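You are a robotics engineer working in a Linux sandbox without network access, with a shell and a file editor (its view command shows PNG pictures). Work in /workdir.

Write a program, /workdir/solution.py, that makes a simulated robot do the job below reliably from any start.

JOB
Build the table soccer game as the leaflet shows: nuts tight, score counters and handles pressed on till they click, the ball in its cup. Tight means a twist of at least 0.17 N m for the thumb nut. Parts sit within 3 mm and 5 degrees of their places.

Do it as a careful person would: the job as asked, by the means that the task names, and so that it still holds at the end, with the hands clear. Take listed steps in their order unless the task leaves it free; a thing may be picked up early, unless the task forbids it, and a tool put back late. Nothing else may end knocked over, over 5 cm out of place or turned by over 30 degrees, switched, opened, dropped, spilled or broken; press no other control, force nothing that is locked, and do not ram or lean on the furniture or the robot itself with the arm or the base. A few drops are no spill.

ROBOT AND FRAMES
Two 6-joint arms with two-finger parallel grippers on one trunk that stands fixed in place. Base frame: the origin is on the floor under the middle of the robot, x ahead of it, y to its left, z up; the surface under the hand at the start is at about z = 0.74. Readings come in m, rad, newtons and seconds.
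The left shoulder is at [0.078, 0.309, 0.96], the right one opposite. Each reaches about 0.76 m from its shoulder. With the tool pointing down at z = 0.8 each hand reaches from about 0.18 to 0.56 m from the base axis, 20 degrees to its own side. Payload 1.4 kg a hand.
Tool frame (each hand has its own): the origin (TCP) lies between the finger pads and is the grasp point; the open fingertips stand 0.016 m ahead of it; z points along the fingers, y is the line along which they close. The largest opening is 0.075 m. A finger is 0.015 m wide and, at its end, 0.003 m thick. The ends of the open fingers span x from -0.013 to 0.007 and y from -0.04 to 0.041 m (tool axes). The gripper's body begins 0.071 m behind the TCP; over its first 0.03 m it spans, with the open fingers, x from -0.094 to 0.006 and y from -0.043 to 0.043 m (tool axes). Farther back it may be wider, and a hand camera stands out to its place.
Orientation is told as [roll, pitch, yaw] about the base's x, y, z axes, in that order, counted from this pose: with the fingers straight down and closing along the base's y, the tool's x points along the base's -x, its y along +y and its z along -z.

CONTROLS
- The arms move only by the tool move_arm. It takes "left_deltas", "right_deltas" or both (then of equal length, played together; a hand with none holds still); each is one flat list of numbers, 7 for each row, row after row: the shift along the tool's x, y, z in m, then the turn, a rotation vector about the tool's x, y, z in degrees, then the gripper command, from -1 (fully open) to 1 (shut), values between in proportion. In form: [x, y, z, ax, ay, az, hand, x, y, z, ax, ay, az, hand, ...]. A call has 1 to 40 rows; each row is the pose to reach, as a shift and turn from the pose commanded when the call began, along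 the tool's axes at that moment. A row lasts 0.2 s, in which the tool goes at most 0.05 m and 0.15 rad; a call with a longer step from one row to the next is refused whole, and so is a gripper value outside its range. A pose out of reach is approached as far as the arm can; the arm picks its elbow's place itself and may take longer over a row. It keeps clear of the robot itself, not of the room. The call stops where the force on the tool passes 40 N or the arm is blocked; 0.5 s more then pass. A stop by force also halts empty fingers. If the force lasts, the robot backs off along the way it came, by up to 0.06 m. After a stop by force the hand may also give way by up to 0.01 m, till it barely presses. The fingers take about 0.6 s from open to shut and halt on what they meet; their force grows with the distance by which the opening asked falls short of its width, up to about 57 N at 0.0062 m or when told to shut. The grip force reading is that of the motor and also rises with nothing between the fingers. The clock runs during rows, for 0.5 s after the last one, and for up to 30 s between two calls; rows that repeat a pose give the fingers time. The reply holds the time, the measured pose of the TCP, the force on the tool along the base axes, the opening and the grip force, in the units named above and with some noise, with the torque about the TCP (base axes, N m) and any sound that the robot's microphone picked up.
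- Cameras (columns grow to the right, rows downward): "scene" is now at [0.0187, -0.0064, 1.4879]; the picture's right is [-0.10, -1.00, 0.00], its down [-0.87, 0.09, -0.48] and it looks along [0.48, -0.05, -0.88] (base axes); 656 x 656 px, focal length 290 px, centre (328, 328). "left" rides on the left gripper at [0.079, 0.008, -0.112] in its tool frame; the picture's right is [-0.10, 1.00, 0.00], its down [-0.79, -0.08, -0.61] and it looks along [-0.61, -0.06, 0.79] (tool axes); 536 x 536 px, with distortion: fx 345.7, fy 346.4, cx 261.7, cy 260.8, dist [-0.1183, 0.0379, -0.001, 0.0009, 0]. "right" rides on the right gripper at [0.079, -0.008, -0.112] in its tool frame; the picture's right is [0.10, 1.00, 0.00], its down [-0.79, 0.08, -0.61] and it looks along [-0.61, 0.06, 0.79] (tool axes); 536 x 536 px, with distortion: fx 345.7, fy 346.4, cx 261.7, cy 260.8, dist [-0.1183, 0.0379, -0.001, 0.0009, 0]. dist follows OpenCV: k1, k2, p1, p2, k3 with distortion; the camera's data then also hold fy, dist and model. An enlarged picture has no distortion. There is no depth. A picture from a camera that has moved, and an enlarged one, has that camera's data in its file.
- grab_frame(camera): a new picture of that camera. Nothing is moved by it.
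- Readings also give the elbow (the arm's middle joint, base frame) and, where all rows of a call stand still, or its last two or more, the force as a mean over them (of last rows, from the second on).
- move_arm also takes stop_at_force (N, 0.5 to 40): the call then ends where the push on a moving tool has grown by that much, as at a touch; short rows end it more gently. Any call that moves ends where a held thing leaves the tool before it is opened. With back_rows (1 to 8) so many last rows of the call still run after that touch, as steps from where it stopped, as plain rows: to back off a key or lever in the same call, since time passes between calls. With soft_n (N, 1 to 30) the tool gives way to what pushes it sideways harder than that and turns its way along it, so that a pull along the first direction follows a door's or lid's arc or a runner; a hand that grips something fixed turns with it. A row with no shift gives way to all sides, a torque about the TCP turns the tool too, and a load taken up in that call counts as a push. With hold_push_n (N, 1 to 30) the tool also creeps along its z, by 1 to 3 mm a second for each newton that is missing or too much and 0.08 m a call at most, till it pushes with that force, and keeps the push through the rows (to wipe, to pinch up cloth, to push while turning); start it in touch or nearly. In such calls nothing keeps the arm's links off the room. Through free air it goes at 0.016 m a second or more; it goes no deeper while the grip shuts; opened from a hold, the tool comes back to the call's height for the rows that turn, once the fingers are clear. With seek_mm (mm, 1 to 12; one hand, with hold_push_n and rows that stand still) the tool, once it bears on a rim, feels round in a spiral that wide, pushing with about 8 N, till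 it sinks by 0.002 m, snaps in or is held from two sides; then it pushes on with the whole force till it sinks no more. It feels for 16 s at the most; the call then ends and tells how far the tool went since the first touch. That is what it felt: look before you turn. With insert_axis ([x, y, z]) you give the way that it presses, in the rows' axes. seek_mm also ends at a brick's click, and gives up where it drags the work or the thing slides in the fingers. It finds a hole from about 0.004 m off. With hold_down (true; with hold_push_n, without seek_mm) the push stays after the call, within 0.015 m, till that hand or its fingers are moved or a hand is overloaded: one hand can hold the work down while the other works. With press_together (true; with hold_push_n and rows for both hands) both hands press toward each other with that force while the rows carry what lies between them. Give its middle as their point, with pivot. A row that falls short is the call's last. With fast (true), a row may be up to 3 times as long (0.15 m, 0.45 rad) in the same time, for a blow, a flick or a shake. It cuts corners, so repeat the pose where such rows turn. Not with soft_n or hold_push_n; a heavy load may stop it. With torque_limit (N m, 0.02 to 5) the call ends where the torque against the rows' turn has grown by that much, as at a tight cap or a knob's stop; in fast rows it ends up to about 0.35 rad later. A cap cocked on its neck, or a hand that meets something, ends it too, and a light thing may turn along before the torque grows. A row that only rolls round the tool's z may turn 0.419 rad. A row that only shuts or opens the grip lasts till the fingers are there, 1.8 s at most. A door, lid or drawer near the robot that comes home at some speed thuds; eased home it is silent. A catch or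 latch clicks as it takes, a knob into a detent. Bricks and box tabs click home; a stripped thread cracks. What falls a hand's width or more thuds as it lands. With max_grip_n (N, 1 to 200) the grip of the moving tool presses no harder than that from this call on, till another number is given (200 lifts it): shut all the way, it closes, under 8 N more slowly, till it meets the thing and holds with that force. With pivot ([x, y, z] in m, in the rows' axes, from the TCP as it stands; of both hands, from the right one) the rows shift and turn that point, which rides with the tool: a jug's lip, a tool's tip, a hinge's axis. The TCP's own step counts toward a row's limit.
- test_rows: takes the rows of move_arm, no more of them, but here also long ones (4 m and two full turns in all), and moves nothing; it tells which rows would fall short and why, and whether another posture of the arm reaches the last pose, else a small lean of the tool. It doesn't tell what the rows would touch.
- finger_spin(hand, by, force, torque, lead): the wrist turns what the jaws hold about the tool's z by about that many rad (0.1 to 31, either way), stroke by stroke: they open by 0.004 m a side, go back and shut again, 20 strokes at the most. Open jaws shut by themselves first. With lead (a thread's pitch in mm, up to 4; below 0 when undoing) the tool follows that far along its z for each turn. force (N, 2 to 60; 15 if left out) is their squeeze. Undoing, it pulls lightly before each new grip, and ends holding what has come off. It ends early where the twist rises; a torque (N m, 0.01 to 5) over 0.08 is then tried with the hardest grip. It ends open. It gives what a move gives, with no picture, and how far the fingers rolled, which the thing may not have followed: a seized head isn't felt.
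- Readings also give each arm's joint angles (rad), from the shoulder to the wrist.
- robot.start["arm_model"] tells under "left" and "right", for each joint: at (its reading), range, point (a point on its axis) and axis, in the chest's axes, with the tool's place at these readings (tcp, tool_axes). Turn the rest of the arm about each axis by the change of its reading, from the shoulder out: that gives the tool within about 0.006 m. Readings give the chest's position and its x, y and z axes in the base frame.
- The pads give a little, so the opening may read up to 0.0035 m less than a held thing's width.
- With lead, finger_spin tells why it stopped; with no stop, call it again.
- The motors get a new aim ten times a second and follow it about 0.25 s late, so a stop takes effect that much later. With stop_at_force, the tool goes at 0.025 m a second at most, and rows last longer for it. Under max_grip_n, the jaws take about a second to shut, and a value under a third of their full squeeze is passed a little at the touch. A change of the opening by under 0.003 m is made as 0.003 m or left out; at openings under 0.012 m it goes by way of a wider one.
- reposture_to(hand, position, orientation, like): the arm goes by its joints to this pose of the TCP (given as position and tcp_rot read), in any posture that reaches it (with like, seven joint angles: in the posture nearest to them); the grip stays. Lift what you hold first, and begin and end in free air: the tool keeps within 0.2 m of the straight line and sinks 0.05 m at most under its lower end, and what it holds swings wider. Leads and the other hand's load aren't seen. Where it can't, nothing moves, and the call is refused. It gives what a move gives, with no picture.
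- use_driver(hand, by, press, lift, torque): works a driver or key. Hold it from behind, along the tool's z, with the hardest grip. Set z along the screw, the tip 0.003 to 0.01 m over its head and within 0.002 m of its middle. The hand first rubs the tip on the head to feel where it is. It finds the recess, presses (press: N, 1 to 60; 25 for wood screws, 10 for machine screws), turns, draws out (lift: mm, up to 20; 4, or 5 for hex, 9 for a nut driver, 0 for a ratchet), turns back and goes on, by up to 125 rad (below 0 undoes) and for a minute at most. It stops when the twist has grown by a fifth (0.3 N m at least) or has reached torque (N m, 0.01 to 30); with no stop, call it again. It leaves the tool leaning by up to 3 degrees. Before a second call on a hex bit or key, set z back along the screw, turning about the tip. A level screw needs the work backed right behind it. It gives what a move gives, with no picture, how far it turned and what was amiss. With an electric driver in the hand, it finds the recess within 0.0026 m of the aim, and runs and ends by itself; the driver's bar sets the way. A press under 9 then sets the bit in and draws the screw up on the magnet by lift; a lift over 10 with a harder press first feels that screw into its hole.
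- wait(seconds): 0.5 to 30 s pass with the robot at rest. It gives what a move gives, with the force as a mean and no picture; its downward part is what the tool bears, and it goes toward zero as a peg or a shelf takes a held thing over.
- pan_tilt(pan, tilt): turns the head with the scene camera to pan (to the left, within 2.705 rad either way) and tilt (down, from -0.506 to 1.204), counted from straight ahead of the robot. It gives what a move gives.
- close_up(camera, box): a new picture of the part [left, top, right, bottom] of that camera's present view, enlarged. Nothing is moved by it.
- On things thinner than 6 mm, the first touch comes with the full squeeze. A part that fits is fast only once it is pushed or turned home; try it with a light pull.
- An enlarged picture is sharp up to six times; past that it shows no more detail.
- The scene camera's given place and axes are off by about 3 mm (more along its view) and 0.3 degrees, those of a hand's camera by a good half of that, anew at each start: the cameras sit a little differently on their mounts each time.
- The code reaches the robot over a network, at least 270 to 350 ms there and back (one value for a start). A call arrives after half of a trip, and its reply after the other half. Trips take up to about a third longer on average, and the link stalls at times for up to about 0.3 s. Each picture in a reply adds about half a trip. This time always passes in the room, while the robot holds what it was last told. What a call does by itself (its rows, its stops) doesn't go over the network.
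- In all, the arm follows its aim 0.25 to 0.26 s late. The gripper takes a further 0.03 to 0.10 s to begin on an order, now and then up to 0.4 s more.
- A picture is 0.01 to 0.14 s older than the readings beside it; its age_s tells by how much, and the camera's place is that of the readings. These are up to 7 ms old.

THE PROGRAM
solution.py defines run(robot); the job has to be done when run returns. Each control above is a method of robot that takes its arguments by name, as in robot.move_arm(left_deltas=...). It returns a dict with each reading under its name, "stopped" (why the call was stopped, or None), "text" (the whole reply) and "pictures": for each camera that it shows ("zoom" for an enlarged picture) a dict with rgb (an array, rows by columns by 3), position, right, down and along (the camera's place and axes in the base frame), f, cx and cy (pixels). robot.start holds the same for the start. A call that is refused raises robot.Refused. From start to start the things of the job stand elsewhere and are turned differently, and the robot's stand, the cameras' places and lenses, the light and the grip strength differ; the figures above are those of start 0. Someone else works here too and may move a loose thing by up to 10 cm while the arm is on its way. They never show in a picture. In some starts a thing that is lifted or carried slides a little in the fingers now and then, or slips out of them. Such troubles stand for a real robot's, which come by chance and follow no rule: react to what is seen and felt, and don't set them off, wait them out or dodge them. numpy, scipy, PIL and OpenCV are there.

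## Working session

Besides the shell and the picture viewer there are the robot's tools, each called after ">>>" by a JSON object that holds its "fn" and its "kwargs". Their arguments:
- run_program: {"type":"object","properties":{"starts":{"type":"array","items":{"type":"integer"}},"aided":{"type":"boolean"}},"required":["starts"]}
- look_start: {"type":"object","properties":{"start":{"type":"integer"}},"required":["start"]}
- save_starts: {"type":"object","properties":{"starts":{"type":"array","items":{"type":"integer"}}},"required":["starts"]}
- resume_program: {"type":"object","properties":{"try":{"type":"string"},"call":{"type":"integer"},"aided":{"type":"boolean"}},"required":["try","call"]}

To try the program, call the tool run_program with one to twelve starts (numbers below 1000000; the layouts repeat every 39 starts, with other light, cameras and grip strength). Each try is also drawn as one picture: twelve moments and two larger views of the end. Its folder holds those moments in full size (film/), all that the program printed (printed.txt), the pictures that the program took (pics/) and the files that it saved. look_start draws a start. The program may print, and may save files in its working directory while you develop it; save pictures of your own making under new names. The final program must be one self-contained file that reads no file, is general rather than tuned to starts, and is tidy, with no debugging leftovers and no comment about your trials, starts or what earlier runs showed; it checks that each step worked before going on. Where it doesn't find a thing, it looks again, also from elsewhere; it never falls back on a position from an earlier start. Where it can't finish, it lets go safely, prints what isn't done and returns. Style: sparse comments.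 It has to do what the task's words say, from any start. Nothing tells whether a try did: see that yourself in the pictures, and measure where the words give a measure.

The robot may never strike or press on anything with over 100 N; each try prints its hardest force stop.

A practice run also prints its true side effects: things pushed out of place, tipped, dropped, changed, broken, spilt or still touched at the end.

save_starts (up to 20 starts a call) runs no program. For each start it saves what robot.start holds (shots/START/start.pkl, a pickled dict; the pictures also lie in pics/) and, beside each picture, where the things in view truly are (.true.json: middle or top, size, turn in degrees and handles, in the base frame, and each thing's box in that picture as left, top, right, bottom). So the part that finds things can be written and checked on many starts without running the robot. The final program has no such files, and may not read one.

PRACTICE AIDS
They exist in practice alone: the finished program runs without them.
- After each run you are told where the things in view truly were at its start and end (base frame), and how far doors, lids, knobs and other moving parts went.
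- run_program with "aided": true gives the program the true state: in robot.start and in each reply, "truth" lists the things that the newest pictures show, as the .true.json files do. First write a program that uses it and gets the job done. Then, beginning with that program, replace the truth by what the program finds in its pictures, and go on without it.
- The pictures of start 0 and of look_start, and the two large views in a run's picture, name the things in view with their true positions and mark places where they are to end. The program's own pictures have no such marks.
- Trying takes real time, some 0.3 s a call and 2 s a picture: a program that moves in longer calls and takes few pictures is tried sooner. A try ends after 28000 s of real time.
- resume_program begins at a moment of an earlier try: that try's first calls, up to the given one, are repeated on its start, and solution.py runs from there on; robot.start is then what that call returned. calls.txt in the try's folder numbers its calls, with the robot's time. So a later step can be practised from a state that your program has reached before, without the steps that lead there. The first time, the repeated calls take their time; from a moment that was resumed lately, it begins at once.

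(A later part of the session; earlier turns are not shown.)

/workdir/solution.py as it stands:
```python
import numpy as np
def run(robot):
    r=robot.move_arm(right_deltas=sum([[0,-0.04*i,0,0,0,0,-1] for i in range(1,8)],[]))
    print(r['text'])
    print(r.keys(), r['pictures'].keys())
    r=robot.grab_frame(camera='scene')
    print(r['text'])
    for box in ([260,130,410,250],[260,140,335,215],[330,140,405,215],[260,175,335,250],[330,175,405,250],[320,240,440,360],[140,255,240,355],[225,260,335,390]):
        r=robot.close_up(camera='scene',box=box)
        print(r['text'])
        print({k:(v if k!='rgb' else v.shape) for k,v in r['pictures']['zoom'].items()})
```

>>> {"fn": "run_program", "kwargs": {"starts": [0], "aided": true}}

```text
start 0: the program ran to its end; ended at 6 s after 10 calls; force stops 0; side effects: none; picture: runs/003_start0/film.png
truly, at the start (base frame, m): soccer game case middle [0.509, -0.195, 0.781], turned -90.0 degrees; red defense rod middle [0.52, 0.379, 0.776], turned -87.0 degrees; blue attack rod middle [0.514, 0.289, 0.776], turned -95.0 degrees; red attack rod middle [0.524, 0.424, 0.776], turned -95.0 degrees; blue defense rod middle [0.517, 0.334, 0.776], turned -87.0 degrees; goal middle [0.298, -0.094, 0.76], turned 92.0 degrees; side rail middle [0.505, -0.058, 0.746], turned -95.0 degrees; goal middle [0.376, -0.514, 0.76], turned 162.0 degrees; side rail middle [0.504, -0.417, 0.746], turned -93.0 degrees; rod handle middle [0.347, 0.053, 0.75], turned 179.0 degrees; thumb nut middle [0.551, 0.213, 0.746], turned 43.0 degrees; rod handle middle [0.39, 0.025, 0.75], turned 0.0 degrees; thumb nut middle [0.473, 0.196, 0.746], turned -85.0 degrees; rod handle middle [0.468, 0.054, 0.75], turned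 -172.0 degrees; thumb nut middle [0.299, 0.194, 0.746], turned 44.0 degrees; rod handle middle [0.51, 0.025, 0.75], turned 0.0 degrees
truly, at the end (base frame, m): soccer game case middle [0.509, -0.195, 0.781], turned -90.0 degrees; red defense rod middle [0.52, 0.379, 0.776], turned -87.0 degrees; blue attack rod middle [0.514, 0.289, 0.776], turned -95.0 degrees; red attack rod middle [0.524, 0.424, 0.776], turned -95.0 degrees; blue defense rod middle [0.517, 0.334, 0.776], turned -87.0 degrees; goal middle [0.298, -0.094, 0.76], turned 92.0 degrees; side rail middle [0.505, -0.058, 0.746], turned -95.0 degrees; goal middle [0.376, -0.514, 0.76], turned 162.0 degrees; side rail middle [0.504, -0.417, 0.746], turned -93.0 degrees; small ball middle [0.631, -0.369, 0.751], turned -8.0 degrees; rod handle middle [0.347, 0.053, 0.75], turned 179.0 degrees; thumb nut middle [0.551, 0.213, 0.746], turned 43.0 degrees; rod handle middle [0.39, 0.025, 0.75], turned 0.0 degrees; thumb nut middle [0.473, 0.196, 0.746], turned -85.0 degrees; rod handle middle [0.468, 0.054, 0.75], turned -172.0 degrees; thumb nut middle [0.299, 0.194, 0.746], turned 44.0 degrees
ilt', 'truth', 'pictures']) dict_keys([])
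taken
4.37 times; it has an f, cx and cy of its own
{'position': array([ 0.0187, -0.0064,  1.4879]), 'right': array([-0.0979, -0.9952,  0.    ]), 'down': array([-0.8742,  0.086 , -0.4778]), 'along': array([ 0.4755, -0.0468, -0.8785]), 'f': 1267.0, 'cx': 297.4, 'cy': 931.5, 'age_s': 0.111, 'rgb': (656, 656, 3)}
8.75 times; it has an f, cx and cy of its own
{'position': array([ 0.0187, -0.0064,  1.4879]), 'right': array([-0.0979, -0.9952,  0.    ]), 'down': array([-0.8742,  0.086 , -0.4778]), 'along': array([ 0.4755, -0.0468, -0.8785]), 'f': 2534.1, 'cx': 594.8, 'cy': 1644.4, 'age_s': 0.105, 'rgb': (656, 656, 3)}
8.75 times; it has an f, cx and cy of its own
{'position': array([ 0.0187, -0.0064,  1.4879]), 'right': array([-0.0979, -0.9952,  0.    ]), 'down': array([-0.8742,  0.086 , -0.4778]), 'along': array([ 0.4755, -0.0468, -0.8785]), 'f': 2534.1, 'cx': -17.5, 'cy': 1644.4, 'age_s': 0.109, 'rgb': (656, 656, 3)}
8.75 times; it has an f, cx and cy of its own
{'position': array([ 0.0187, -0.0064,  1.4879]), 'right': array([-0.0979, -0.9952,  0.    ]), 'down': array([-0.8742,  0.086 , -0.4778]), 'along': array([ 0.4755, -0.0468, -0.8785]), 'f': 2534.1, 'cx': 594.8, 'cy': 1338.2, 'age_s': 0.103, 'rgb': (656, 656, 3)}
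8.75 times; it has an f, cx and cy of its own
{'position': array([ 0.0187, -0.0064,  1.4879]), 'right': array([-0.0979, -0.9952,  0.    ]), 'down': array([-0.8742,  0.086 , -0.4778]), 'along': array([ 0.4755, -0.0468, -0.8785]), 'f': 2534.1, 'cx': -17.5, 'cy': 1338.2, 'age_s': 0.087, 'rgb': (656, 656, 3)}
5.47 times; it has an f, cx and cy of its own
{'position': array([ 0.0187, -0.0064,  1.4879]), 'right': array([-0.0979, -0.9952,  0.    ]), 'down': array([-0.8742,  0.086 , -0.4778]), 'along': array([ 0.4755, -0.0468, -0.8785]), 'f': 1583.8, 'cx': 43.7, 'cy': 481.1, 'age_s': 0.081, 'rgb': (656, 656, 3)}
6.56 times; it has an f, cx and cy of its own
{'position': array([ 0.0187, -0.0064,  1.4879]), 'right': array([-0.0979, -0.9952,  0.    ]), 'down': array([-0.8742,  0.086 , -0.4778]), 'along': array([ 0.4755, -0.0468, -0.8785]), 'f': 1900.6, 'cx': 1233.3, 'cy': 478.9, 'age_s': 0.108, 'rgb': (656, 656, 3)}
5.05 times; it has an f, cx and cy of its own
{'position': array([ 0.0187, -0.0064,  1.4879]), 'right': array([-0.0979, -0.9952,  0.    ]), 'down': array([-0.8742,  0.086 , -0.4778]), 'along': array([ 0.4755, -0.0468, -0.8785]), 'f': 1462.0, 'cx': 570.2, 'cy': 343.1, 'age_s': 0.102, 'rgb': (656, 656, 3)}
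```

```bash
cd /workdir; ls -R runs/003_start0; cat runs/003_start0/printed.txt | head -40; cat runs/003_start0/calls.txt
```

```text
runs/003_start0:
calls.txt
film
film.png
pics
printed.txt
solution.py

runs/003_start0/film:
00_0s.png
01_0s.png
02_0s.png
03_2s.png
04_2s.png
05_2s.png
06_2s.png
07_2s.png
08_2s.png
09_6s.png
10_6s.png
11_6s.png

runs/003_start0/pics:
000_left.json
000_left.png
000_right.json
000_right.png
000_scene.json
000_scene.png
002_scene.json
002_scene.png
003_zoom.json
003_zoom.png
004_zoom.json
004_zoom.png
005_zoom.json
005_zoom.png
006_zoom.json
006_zoom.png
007_zoom.json
007_zoom.png
008_zoom.json
008_zoom.png
009_zoom.json
009_zoom.png
010_zoom.json
010_zoom.png
time: 2.1
left_position: [0.2834, 0.432, 0.9668]
left_tcp_rot: [0.012, 0.004, 0.004]
left_contact_force: [-0.2, -0.5, -0.5]
left_ft_torque: [0.03, 0.05, 0.0]
left_grip_width: 0.0749
left_grasp_force: 0.0
left_joint angles: [-0.452, 0.098, 0.0, 1.775, 1.265, 1.583, -0.449]
left_elbow: [0.1011, 0.32, 1.2229]
right_position: [0.2928, -0.4349, 0.9975]
right_tcp_rot: [-0.005, 0.002, -0.004]
right_contact_force: [-2.7, 2.1, -2.1]
right_ft_torque: [-0.02, 0.05, -0.03]
right_grip_width: 0.0749
right_grasp_force: 0.0
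right_joint angles: [-0.45, 0.138, 0.0, 1.609, 1.395, 1.576, -0.447]
right_elbow: [0.111, -0.324, 1.2211]
right joints allow a turn about the tool's z of: [2.618, -1.571]
chest position: [0.0, -0.0, 0.96]
chest axes: [[1.0, 0.0, 0.0], [0.0, 1.0, 0.0], [0.0, 0.0, 1.0]]
head pan, tilt: [-0.098, 1.073]
dict_keys(['stopped', 'text', 'time', 'left_position', 'left_tcp_rot', 'left_contact_force', 'left_ft_torque', 'left_grip_width', 'left_grasp_force', 'left_joint angles', 'left_elbow', 'right_position', 'right_tcp_rot', 'right_contact_force', 'right_ft_torque', 'right_grip_width', 'right_grasp_force', 'right_joint angles', 'right_elbow', "right joints allow a turn about the tool's z of", 'chest position', 'chest axes', 'head pan, tilt', 'truth', 'pictures']) dict_keys([])
taken
4.37 times; it has an f, cx and cy of its own
{'position': array([ 0.0187, -0.0064,  1.4879]), 'right': array([-0.0979, -0.9952,  0.    ]), 'down': array([-0.8742,  0.086 , -0.4778]), 'along': array([ 0.4755, -0.0468, -0.8785]), 'f': 1267.0, 'cx': 297.4, 'cy': 931.5, 'age_s': 0.111, 'rgb': (656, 656, 3)}
8.75 times; it has an f, cx and cy of its own
{'position': array([ 0.0187, -0.0064,  1.4879]), 'right': array([-0.0979, -0.9952,  0.    ]), 'down': array([-0.8742,  0.086 , -0.4778]), 'along': array([ 0.4755, -0.0468, -0.8785]), 'f': 2534.1, 'cx': 594.8, 'cy': 1644.4, 'age_s': 0.105, 'rgb': (656, 656, 3)}
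8.75 times; it has an f, cx and cy of its own
{'position': array([ 0.0187, -0.0064,  1.4879]), 'right': array([-0.0979, -0.9952,  0.    ]), 'down': array([-0.8742,  0.086 , -0.4778]), 'along': array([ 0.4755, -0.0468, -0.8785]), 'f': 2534.1, 'cx': -17.5, 'cy': 1644.4, 'age_s': 0.109, 'rgb': (656, 656, 3)}
8.75 times; it has an f, cx and cy of its own
{'position': array([ 0.0187, -0.0064,  1.4879]), 'right': array([-0.0979, -0.9952,  0.    ]), 'down': array([-0.8742,  0.086 , -0.4778]), 'along': array([ 0.4755, -0.0468, -0.8785]), 'f': 2534.1, 'cx': 594.8, 'cy': 1338.2, 'age_s': 0.103, 'rgb': (656, 656, 3)}
8.75 times; it has an f, cx and cy of its own
{'position': array([ 0.0187, -0.0064,  1.4879]), 'right': array([-0.0979, -0.9952,  0.    ]), 'down': array([-0.8742,  0.086 , -0.4778]), 'along': array([ 0.4755, -0.0468, -0.8785]), 'f': 2534.1, 'cx': -17.5, 'cy': 1338.2, 'age_s': 0.087, 'rgb': (656, 656, 3)}
5.47 times; it has an f, cx and cy of its own
{'position': array([ 0.0187, -0.0064,  1.4879]), 'right': array([-0.0979, -0.9952,  0.    ]), 'down': array([-0.8742,  0.086 , -0.4778]), 'along': array([ 0.4755, -0.0468, -0.8785]), 'f': 1583.8, 'cx': 43.7, 'cy': 481.1, 'age_s': 0.081, 'rgb': (656, 656, 3)}
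6.56 times; it has an f, cx and cy of its own
{'position': array([ 0.0187, -0.0064,  1.4879]), 'right': array([-0.0979, -0.9952,  0.    ]), 'down': array([-0.8742,  0.086 , -0.4778]), 'along': array([ 0.4755, -0.0468, -0.8785]), 'f': 1900.6, 'cx': 1233.3, 'cy': 478.9, 'age_s': 0.108, 'rgb': (656, 656, 3)}
5.05 times; it has an f, cx and cy of its own
{'position': array([ 0.0187, -0.0064,  1.4879]), 'right': array([-0.0979, -0.9952,  0.    ]), 'down': array([-0.8742,  0.086 , -0.4778]), 'along': array([ 0.4755, -0.0468, -0.8785]), 'f': 1462.0, 'cx': 570.2, 'cy': 343.1, 'age_s': 0.102, 'rgb': (656, 656, 3)}
1 2.1 s move_arm
2 2.4 s grab_frame
3 2.9 s close_up
4 3.3 s close_up
5 3.8 s close_up
6 4.2 s close_up
7 4.7 s close_up
8 5.2 s close_up
9 5.6 s close_up
10 6.1 s close_up
```

View /workdir/runs/003_start0/film.png

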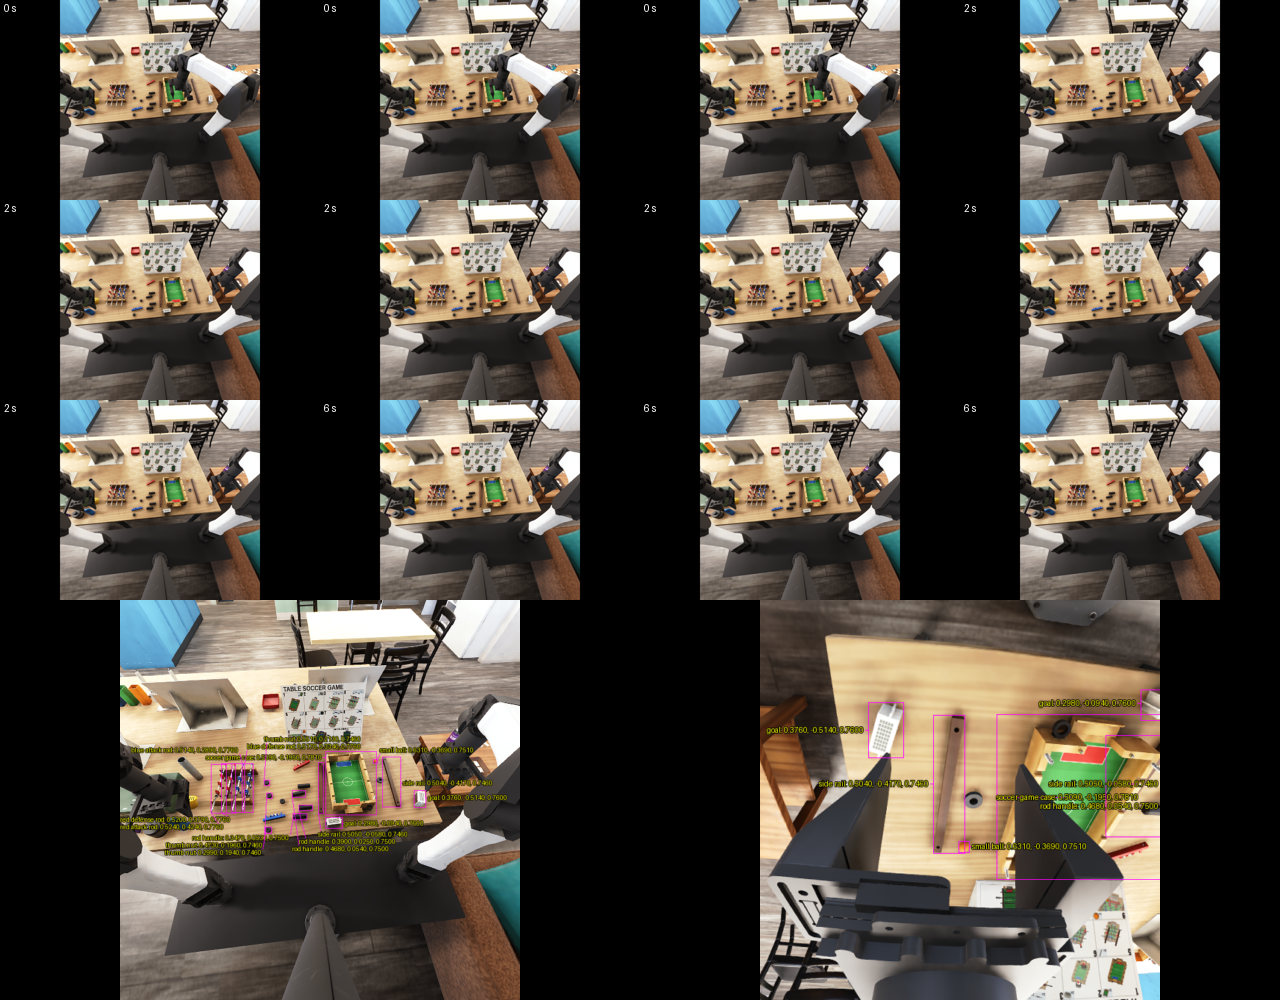

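View /workdir/runs/003_start0/pics/003_zoom.png

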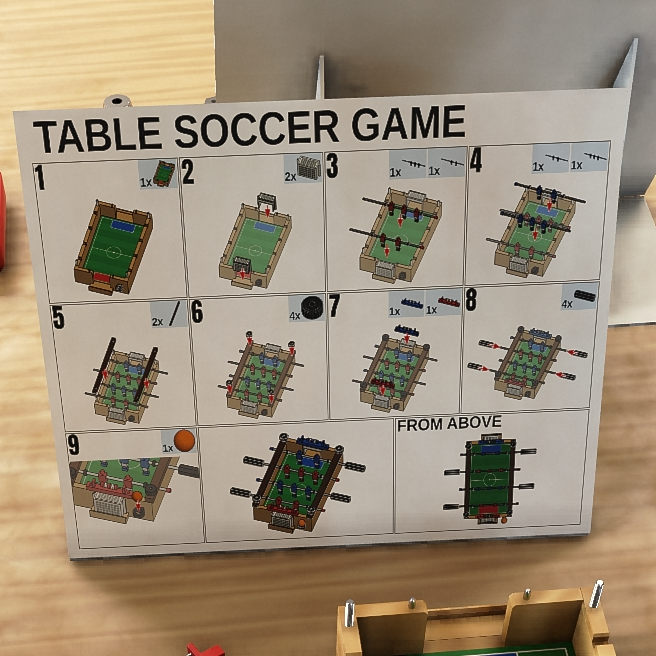

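```bash
cd /workdir; python3 -c "
from PIL import Image
ims=[Image.open(f'runs/003_start0/pics/00{i}_zoom.png') for i in (4,5,6,7)]
W=Image.new('RGB',(656*2,656*2))
for i,im in enumerate(ims): W.paste(im,((i%2)*656,(i//2)*656))
W.save('/tmp/m.png')
ims=[Image.open(f'runs/003_start0/pics/{i:03d}_zoom.png') for i in (8,9,10)]
W=Image.new('RGB',(656*3,656))
for i,im in enumerate(ims): W.paste(im,((i%3)*656,0))
W.save('/tmp/m2.png')
"
```

```text
(no output)
```

View /tmp/m.png

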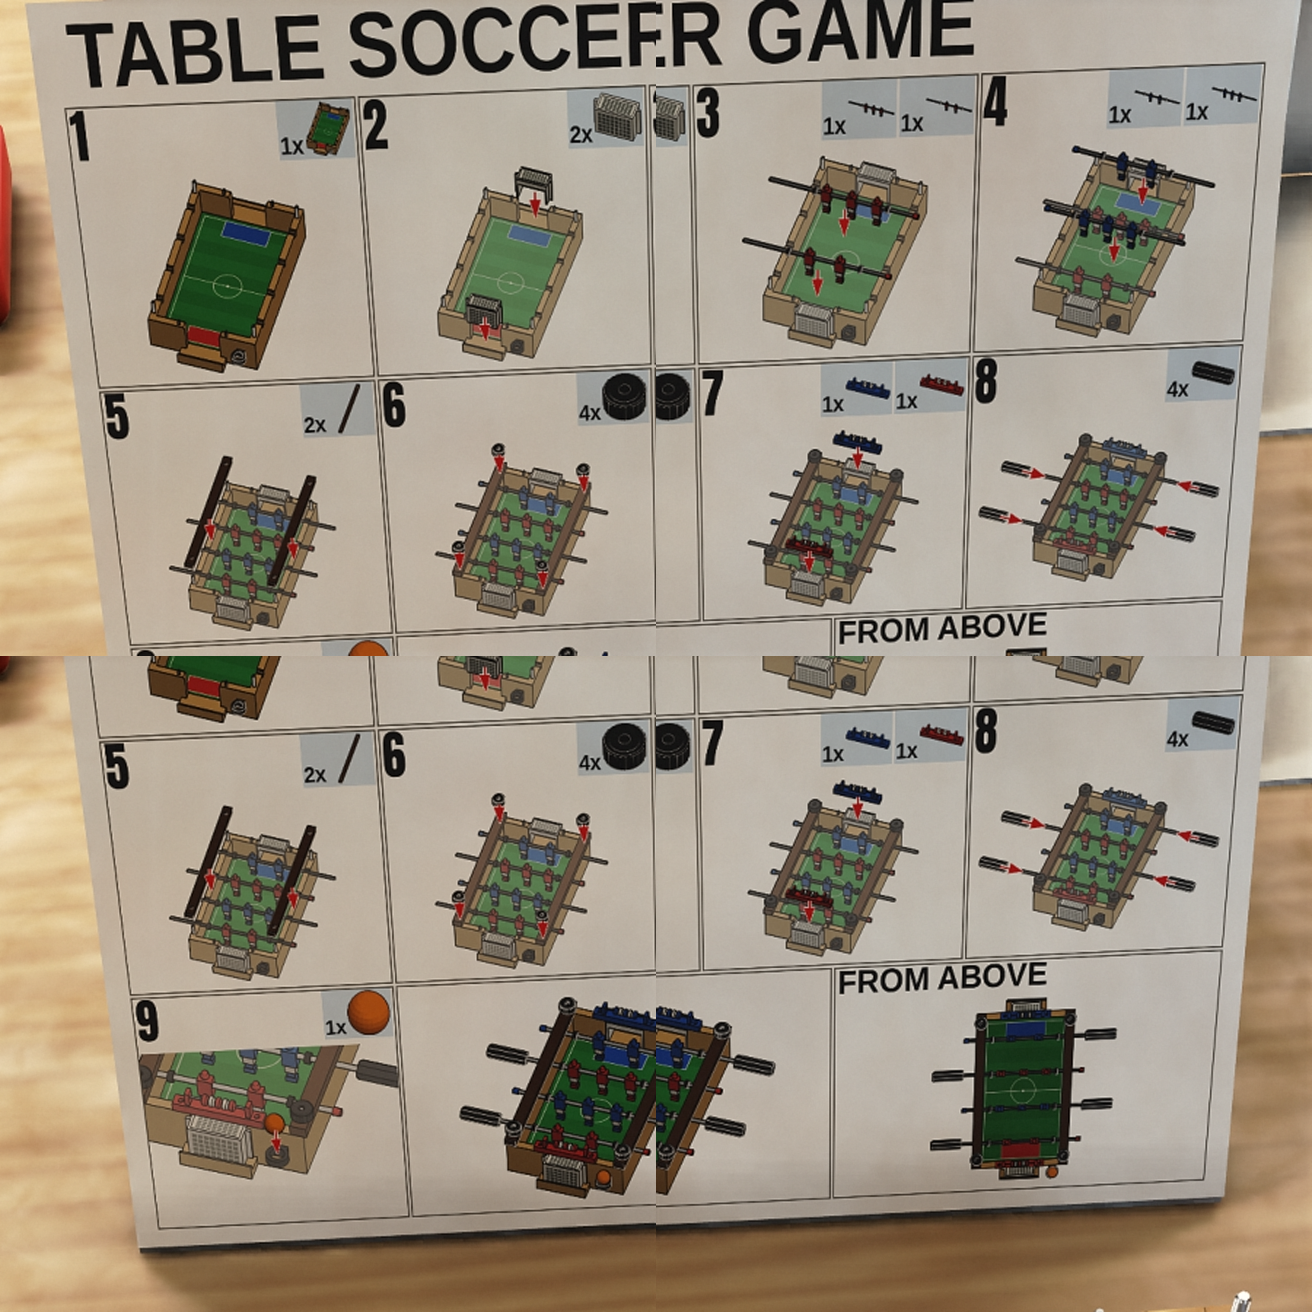

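View /tmp/m2.png

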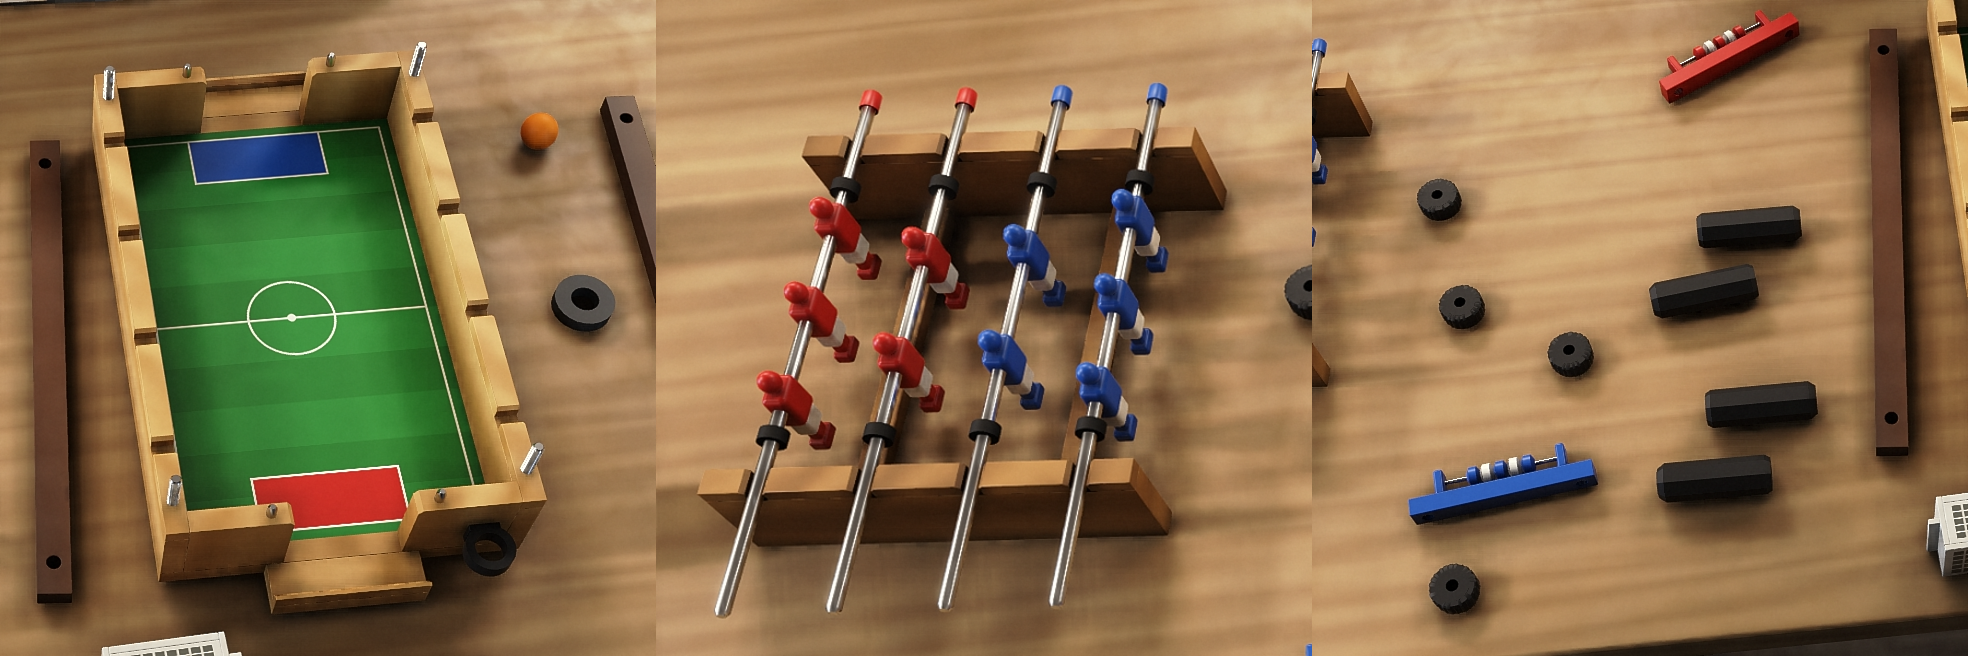

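```bash
mkdir -p /workdir/dev; cd /workdir
cat > dev/kin0.py <<'E'
import numpy as np, pickle
from scipy.spatial.transform import Rotation as Rot
DOWN=np.diag([-1.,1.,-1.])
def rot(rpy): return Rot.from_euler('xyz',rpy).as_matrix()@DOWN
def rpyd(r,p,y): return rot(np.radians([r,p,y]))
class Bot:
    def __init__(s,robot):
        s.r=robot; s.last=robot.start; s.log=[]; s.grip={'left':-1,'right':-1}; s.n=0
    def call(s,name,**k):
        r=getattr(s.r,name)(**k); s.n+=1
        e={a:b for a,b in r.items() if a!='pictures'}
        e['pictures']={c:{a:b for a,b in p.items() if a!='rgb'} for c,p in r.get('pictures',{}).items()}
        s.log.append((s.n,name,k,e))
        if 'left_position' in r: s.last=r
        return r
    def pose(s,h): return np.array(s.last[h+'_position']),rot(s.last[h+'_tcp_rot'])
    def go(s,h,p,R,step=0.04,**k):
        p0,R0=s.pose(h); d=R0.T@(np.array(p)-p0); w=Rot.from_matrix(R0.T@R).as_rotvec()
        n=int(min(40,max(1,np.ceil(max(np.linalg.norm(d)/step,np.linalg.norm(w)/0.13)))))
        rows=[]
        for i in range(1,n+1): rows+= [*(d*i/n),*np.degrees(w*i/n),s.grip[h]]
        return s.call('move_arm',**{h+'_deltas':[float(x) for x in rows]},**k)
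    def save(s): pickle.dump(s.log,open('log.pkl','wb'))
E
cat > dev/e1.py <<'E'
import time,os
def run(robot):
    b=Bot(robot); t0=time.time()
    print(os.getcwd())
    h='right'
    poses=[((0.33,-0.2,0.98),(0,0,0)),((0.40,-0.2,0.95),(0,10,0)),((0.30,-0.2,0.87),(0,0,0)),((0.45,-0.2,0.88),(0,0,0)),((0.53,-0.2,0.88),(0,-8,0)),
      ((0.48,-0.28,0.92),(0,0,80)),((0.37,-0.27,0.87),(0,0,80)),((0.56,-0.27,0.87),(0,-8,80)),((0.48,-0.10,0.92),(0,0,-70)),((0.37,-0.13,0.87),(0,0,-70)),((0.53,-0.15,0.87),(0,-10,-70)),
      ((0.33,-0.30,0.90),(0,0,40)),((0.33,-0.08,0.90),(0,0,-30)),((0.30,-0.09,0.84),(0,0,0)),((0.36,-0.51,0.84),(0,0,0)),((0.36,-0.51,0.84),(0,0,-90)),((0.36,-0.51,0.84),(0,0,70)),((0.3,-0.4,0.98),(0,0,0))]
    for p,e in poses:
        R=rpyd(*e)
        for k in range(2):
            r=b.go(h,p,R)
            pp,RR=b.pose(h)
            print(b.n,'err',np.round((pp-p)*1000,1),np.round(np.degrees(Rot.from_matrix(RR@R.T).as_rotvec()),1),r['stopped'],r[h+'_contact_force'],r['time'],round(time.time()-t0,1))
        b.call('close_up',camera=h,box=[68,0,468,400])
        b.call('grab_frame',camera=h)
    b.call('close_up',camera='scene',box=[325,245,435,355])
    b.save()
E
cat dev/kin0.py dev/e1.py > solution.py
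```

```text
(no output)
```

>>> {"fn": "run_program", "kwargs": {"starts": [0]}}

```text
start 0: the program ran to its end; ended at 80 s after 73 calls; force stops 0; side effects: none; picture: runs/004_start0/film.png
truly, at the start (base frame, m): soccer game case middle [0.509, -0.195, 0.781], turned -90.0 degrees; red defense rod middle [0.52, 0.379, 0.776], turned -87.0 degrees; blue attack rod middle [0.514, 0.289, 0.776], turned -95.0 degrees; red attack rod middle [0.524, 0.424, 0.776], turned -95.0 degrees; blue defense rod middle [0.517, 0.334, 0.776], turned -87.0 degrees; goal middle [0.298, -0.094, 0.76], turned 92.0 degrees; side rail middle [0.505, -0.058, 0.746], turned -95.0 degrees; goal middle [0.376, -0.514, 0.76], turned 162.0 degrees; side rail middle [0.504, -0.417, 0.746], turned -93.0 degrees; rod handle middle [0.347, 0.053, 0.75], turned 179.0 degrees; thumb nut middle [0.551, 0.213, 0.746], turned 43.0 degrees; rod handle middle [0.39, 0.025, 0.75], turned 0.0 degrees; thumb nut middle [0.473, 0.196, 0.746], turned -85.0 degrees; rod handle middle [0.468, 0.054, 0.75], turned -172.0 degrees; thumb nut middle [0.299, 0.194, 0.746], turned 44.0 degrees; rod handle middle [0.51, 0.025, 0.75], turned 0.0 degrees
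truly, at the end (base frame, m): soccer game case middle [0.509, -0.195, 0.781], turned -90.0 degrees; red defense rod middle [0.52, 0.379, 0.776], turned -87.0 degrees; blue attack rod middle [0.514, 0.289, 0.776], turned -95.0 degrees; red attack rod middle [0.524, 0.424, 0.776], turned -95.0 degrees; blue defense rod middle [0.517, 0.334, 0.776], turned -87.0 degrees; goal middle [0.298, -0.094, 0.76], turned 92.0 degrees; side rail middle [0.505, -0.058, 0.746], turned -95.0 degrees; goal middle [0.376, -0.514, 0.76], turned 162.0 degrees; side rail middle [0.504, -0.417, 0.746], turned -93.0 degrees; small ball middle [0.631, -0.369, 0.751], turned -8.0 degrees; rod handle middle [0.347, 0.053, 0.75], turned 179.0 degrees; thumb nut middle [0.551, 0.213, 0.746], turned 43.0 degrees; rod handle middle [0.39, 0.025, 0.75], turned 0.0 degrees; thumb nut middle [0.473, 0.196, 0.746], turned -85.0 degrees; rod handle middle [0.468, 0.054, 0.75], turned -172.0 degrees; thumb nut middle [0.299, 0.194, 0.746], turned 44.0 degrees
.9 0. ] [ 0.1 -0.  -0.1] None [0.1, 1.4, 0.5] 2.1 1.0
5 err [-3.3 -1.9 -6.1] [-0.8 -0.1  0.1] None [-4.5, -0.8, -1.3] 4.2 3.3
6 err [-3.3 -2.  -6.1] [-0.8 -0.1  0. ] None [-2.3, -1.5, -0.5] 5.2 3.7
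9 err [ 2.2 -0.9 -0.1] [0.6 1.3 0.2] None [3.4, 0.7, 0.1] 7.7 6.0
10 err [-1.   0.2 -0.3] [-0.2 -0.1  0.3] None [3.3, 0.1, -0.2] 8.7 6.5
13 err [-2.4  1.3  6. ] [-0.  -1.1 -0.4] None [-4.7, -0.1, -1.2] 11.2 8.6
14 err [-0.1 -0.4 -0.8] [-0.2  0.1  0. ] None [-3.1, -0.2, -0.3] 12.2 9.3
17 err [-0.1  1.5  0.7] [ 0.7 -0.1 -0.1] None [-6.5, -0.5, -1.1] 14.6 11.4
18 err [ 0.6 -0.5  0.4] [ 0.1  0.1 -0.2] None [-6.5, -1.2, -0.8] 15.6 11.9
21 err [ 3.6 -0.2 -7.9] [-0.4  1.1  0.4] None [3.6, 0.3, 1.2] 19.5 14.8
22 err [-1.5 -0.9  1. ] [-0.4  0.3  0.2] None [3.2, 1.5, 0.8] 20.5 15.3
25 err [ 2.1 -2.2 -0.6] [-0.3 -0.1 -0.1] None [3.2, 0.2, -0.1] 23.0 17.6
26 err [ 0.2 -0.1  1.1] [-0.2 -0.3 -0.1] None [3.4, 0.0, 0.2] 24.0 18.2
29 err [-1.4  3.3  6.3] [-0.  -1.2 -0.2] None [-6.6, -1.2, -2.1] 26.7 20.5
30 err [ 0.4 -0.1  1.5] [0.2 0.1 0.1] None [-6.7, -0.4, -1.7] 27.7 21.0
33 err [-0.5 -3.9 -8.7] [0.1 1.3 0.1] None [2.6, 0.5, -0.3] 33.7 25.1
34 err [-1.1 -0.1 -2.7] [-0.1  0.6 -0.2] None [4.7, 0.7, 0.3] 34.9 25.9
37 err [3.5 1.4 4.4] [ 0.2 -0.8 -0. ] None [0.4, -0.6, -0.1] 37.6 28.2
38 err [-1.3 -0.6  0.1] [ 0.  -0.1 -0. ] None [1.0, 0.7, -0.2] 38.7 28.7
41 err [0.6 4.6 5.6] [ 0.4 -0.9  0.2] None [4.7, 1.5, 0.9] 41.5 31.2
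42 err [0.8 0.3 3. ] [ 0.2 -0.5  0.1] None [2.8, 0.5, 1.8] 42.5 31.7
45 err [ 1.1 -1.4 -1.9] [-1.   1.  -0.3] None [1.9, 0.9, 0.3] 47.2 34.9
46 err [-2.3 -0.6  0.2] [-0.1  0.4  0.1] None [2.2, 0.1, 0.0] 48.2 35.6
49 err [-1.6 -1.8  3.6] [ 0.6 -0.5  0.1] None [-1.4, -1.3, -0.8] 51.9 38.3
50 err [ 0.1 -0.6 -0.3] [-0.1  0.3  0.1] None [-2.8, -2.7, -0.1] 52.9 38.8
53 err [4.8 2.5 4.2] [ 0.5 -0.6 -0.9] None [-0.4, -1.2, 0.2] 55.6 41.3
54 err [ 0.2  0.7 -0.5] [0. 0. 0.] None [1.1, -0.1, 0.8] 56.6 41.7
57 err [ 0.2 -1.3  1.4] [-1.2  0.4  0.6] None [-1.1, 0.8, 0.2] 60.5 44.6
58 err [1.6 0.6 0.6] [-0.2 -0.2  0.4] None [0.2, 0.8, 1.1] 61.5 45.2
61 err [-0.2  1.4 -5.9] [1.3 1.  0.3] None [0.9, 0.9, 0.5] 65.8 48.3
62 err [ 0.  0. -1.] [ 0.1 -0.1 -0.2] None [0.4, -1.4, -1.2] 67.0 49.1
65 err [-0.7 -1.7  0.7] [ 0.   0.  -1.2] None [2.9, -1.3, -0.4] 73.1 52.9
66 err [-0.4 -0.9  1. ] [ 0.  -0.3  0. ] None [3.0, -1.7, -0.5] 74.1 53.6
69 err [-2.7  2.1 -4.2] [-0.   0.4  1. ] None [-0.3, 0.5, -1.4] 77.8 56.3
70 err [0.4 1.6 2.7] [-0.2 -0.4  0.2] None [-2.5, 0.7, -2.0] 78.8 56.7
```

```bash
cd /workdir; d=$(ls -d runs/* | tail -1); ls $d; cat $d/printed.txt
```

```text
calls.txt
film
film.png
log.pkl
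pics
printed.txt
solution.py
/workdir/runs/004_start0
1 err [0.6 1.9 4. ] [ 0.5 -0.9  0. ] None [-0.7, 0.4, 0.2] 1.1 0.5
2 err [0.4 0.9 0. ] [ 0.1 -0.  -0.1] None [0.1, 1.4, 0.5] 2.1 1.0
5 err [-3.3 -1.9 -6.1] [-0.8 -0.1  0.1] None [-4.5, -0.8, -1.3] 4.2 3.3
6 err [-3.3 -2.  -6.1] [-0.8 -0.1  0. ] None [-2.3, -1.5, -0.5] 5.2 3.7
9 err [ 2.2 -0.9 -0.1] [0.6 1.3 0.2] None [3.4, 0.7, 0.1] 7.7 6.0
10 err [-1.   0.2 -0.3] [-0.2 -0.1  0.3] None [3.3, 0.1, -0.2] 8.7 6.5
13 err [-2.4  1.3  6. ] [-0.  -1.1 -0.4] None [-4.7, -0.1, -1.2] 11.2 8.6
14 err [-0.1 -0.4 -0.8] [-0.2  0.1  0. ] None [-3.1, -0.2, -0.3] 12.2 9.3
17 err [-0.1  1.5  0.7] [ 0.7 -0.1 -0.1] None [-6.5, -0.5, -1.1] 14.6 11.4
18 err [ 0.6 -0.5  0.4] [ 0.1  0.1 -0.2] None [-6.5, -1.2, -0.8] 15.6 11.9
21 err [ 3.6 -0.2 -7.9] [-0.4  1.1  0.4] None [3.6, 0.3, 1.2] 19.5 14.8
22 err [-1.5 -0.9  1. ] [-0.4  0.3  0.2] None [3.2, 1.5, 0.8] 20.5 15.3
25 err [ 2.1 -2.2 -0.6] [-0.3 -0.1 -0.1] None [3.2, 0.2, -0.1] 23.0 17.6
26 err [ 0.2 -0.1  1.1] [-0.2 -0.3 -0.1] None [3.4, 0.0, 0.2] 24.0 18.2
29 err [-1.4  3.3  6.3] [-0.  -1.2 -0.2] None [-6.6, -1.2, -2.1] 26.7 20.5
30 err [ 0.4 -0.1  1.5] [0.2 0.1 0.1] None [-6.7, -0.4, -1.7] 27.7 21.0
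33 err [-0.5 -3.9 -8.7] [0.1 1.3 0.1] None [2.6, 0.5, -0.3] 33.7 25.1
34 err [-1.1 -0.1 -2.7] [-0.1  0.6 -0.2] None [4.7, 0.7, 0.3] 34.9 25.9
37 err [3.5 1.4 4.4] [ 0.2 -0.8 -0. ] None [0.4, -0.6, -0.1] 37.6 28.2
38 err [-1.3 -0.6  0.1] [ 0.  -0.1 -0. ] None [1.0, 0.7, -0.2] 38.7 28.7
41 err [0.6 4.6 5.6] [ 0.4 -0.9  0.2] None [4.7, 1.5, 0.9] 41.5 31.2
42 err [0.8 0.3 3. ] [ 0.2 -0.5  0.1] None [2.8, 0.5, 1.8] 42.5 31.7
45 err [ 1.1 -1.4 -1.9] [-1.   1.  -0.3] None [1.9, 0.9, 0.3] 47.2 34.9
46 err [-2.3 -0.6  0.2] [-0.1  0.4  0.1] None [2.2, 0.1, 0.0] 48.2 35.6
49 err [-1.6 -1.8  3.6] [ 0.6 -0.5  0.1] None [-1.4, -1.3, -0.8] 51.9 38.3
50 err [ 0.1 -0.6 -0.3] [-0.1  0.3  0.1] None [-2.8, -2.7, -0.1] 52.9 38.8
53 err [4.8 2.5 4.2] [ 0.5 -0.6 -0.9] None [-0.4, -1.2, 0.2] 55.6 41.3
54 err [ 0.2  0.7 -0.5] [0. 0. 0.] None [1.1, -0.1, 0.8] 56.6 41.7
57 err [ 0.2 -1.3  1.4] [-1.2  0.4  0.6] None [-1.1, 0.8, 0.2] 60.5 44.6
58 err [1.6 0.6 0.6] [-0.2 -0.2  0.4] None [0.2, 0.8, 1.1] 61.5 45.2
61 err [-0.2  1.4 -5.9] [1.3 1.  0.3] None [0.9, 0.9, 0.5] 65.8 48.3
62 err [ 0.  0. -1.] [ 0.1 -0.1 -0.2] None [0.4, -1.4, -1.2] 67.0 49.1
65 err [-0.7 -1.7  0.7] [ 0.   0.  -1.2] None [2.9, -1.3, -0.4] 73.1 52.9
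66 err [-0.4 -0.9  1. ] [ 0.  -0.3  0. ] None [3.0, -1.7, -0.5] 74.1 53.6
69 err [-2.7  2.1 -4.2] [-0.   0.4  1. ] None [-0.3, 0.5, -1.4] 77.8 56.3
70 err [0.4 1.6 2.7] [-0.2 -0.4  0.2] None [-2.5, 0.7, -2.0] 78.8 56.7
```

```bash
cd /workdir; cat > dev/mont.py <<'E'
import sys
from PIL import Image, ImageDraw
def mont(files,cols=3,size=None,out='/tmp/m.png'):
    ims=[Image.open(f).convert('RGB') if isinstance(f,str) else Image.fromarray(f) for f in files]
    if size: ims=[im.resize((size,int(size*im.height/im.width)),Image.LANCZOS) for im in ims]
    w=max(i.width for i in ims);h=max(i.height for i in ims)
    W=Image.new('RGB',(w*min(cols,len(ims)),h*((len(ims)+cols-1)//cols)))
    for i,im in enumerate(ims):
        if isinstance(files[i],str): ImageDraw.Draw(im).text((3,3),files[i].split('/')[-1],fill=(255,255,0))
        W.paste(im,((i%cols)*w,(i//cols)*h))
    W.save(out)
if __name__=='__main__':
    mont(sys.argv[3:],int(sys.argv[1]),int(sys.argv[2]) or None)
E
d=runs/004_start0/pics; python3 dev/mont.py 3 0 $d/{003,007,011,015,019,023,027,031,035}_zoom.png; cp /tmp/m.png /tmp/m2.png;  python3 dev/mont.py 3 0 $d/{039,043,047,051,055,059,063,067,073}_zoom.png; cat $d/003_zoom.json $d/004_right.json
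```

```text
{"position": [0.2513, -0.2068, 1.0925], "right": [-0.0962, 0.9953, 0.0014], "down": [0.7871, 0.0751, 0.6121], "along": [0.6093, 0.06, -0.7907], "f": 425.5, "cx": 260.0, "cy": 351.5, "age_s": 0.107}{"position": [0.2513, -0.2069, 1.0926], "right": [-0.0962, 0.9953, 0.0013], "down": [0.7874, 0.0752, 0.6118], "along": [0.6089, 0.0599, -0.791], "f": 345.7, "cx": 261.7, "cy": 260.8, "fy": 346.4, "dist": [-0.1183, 0.0379, -0.001, 0.0009, 0], "model": "radial", "age_s": 0.101}Traceback (most recent call last):
  File "/workdir/dev/mont.py", line 13, in <module>
    mont(sys.argv[3:],int(sys.argv[1]),int(sys.argv[2]) or None)
    ~~~~^^^^^^^^^^^^^^^^^^^^^^^^^^^^^^^^^^^^^^^^^^^^^^^^^^^^^^^^
  File "/workdir/dev/mont.py", line 4, in mont
    ims=[Image.open(f).convert('RGB') if isinstance(f,str) else Image.fromarray(f) for f in files]
         ~~~~~~~~~~^^^
    fp = builtins.open(filename, "rb")
FileNotFoundError: [Errno 2] No such file or directory: 'runs/004_start0/pics/007_zoom.png'
Traceback (most recent call last):
  File "/workdir/dev/mont.py", line 13, in <module>
    mont(sys.argv[3:],int(sys.argv[1]),int(sys.argv[2]) or None)
    ~~~~^^^^^^^^^^^^^^^^^^^^^^^^^^^^^^^^^^^^^^^^^^^^^^^^^^^^^^^^
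  File "/workdir/dev/mont.py", line 4, in mont
    ims=[Image.open(f).convert('RGB') if isinstance(f,str) else Image.fromarray(f) for f in files]
         ~~~~~~~~~~^^^
FileNotFoundError: [Errno 2] No such file or directory: 'runs/004_start0/pics/039_zoom.png'
```

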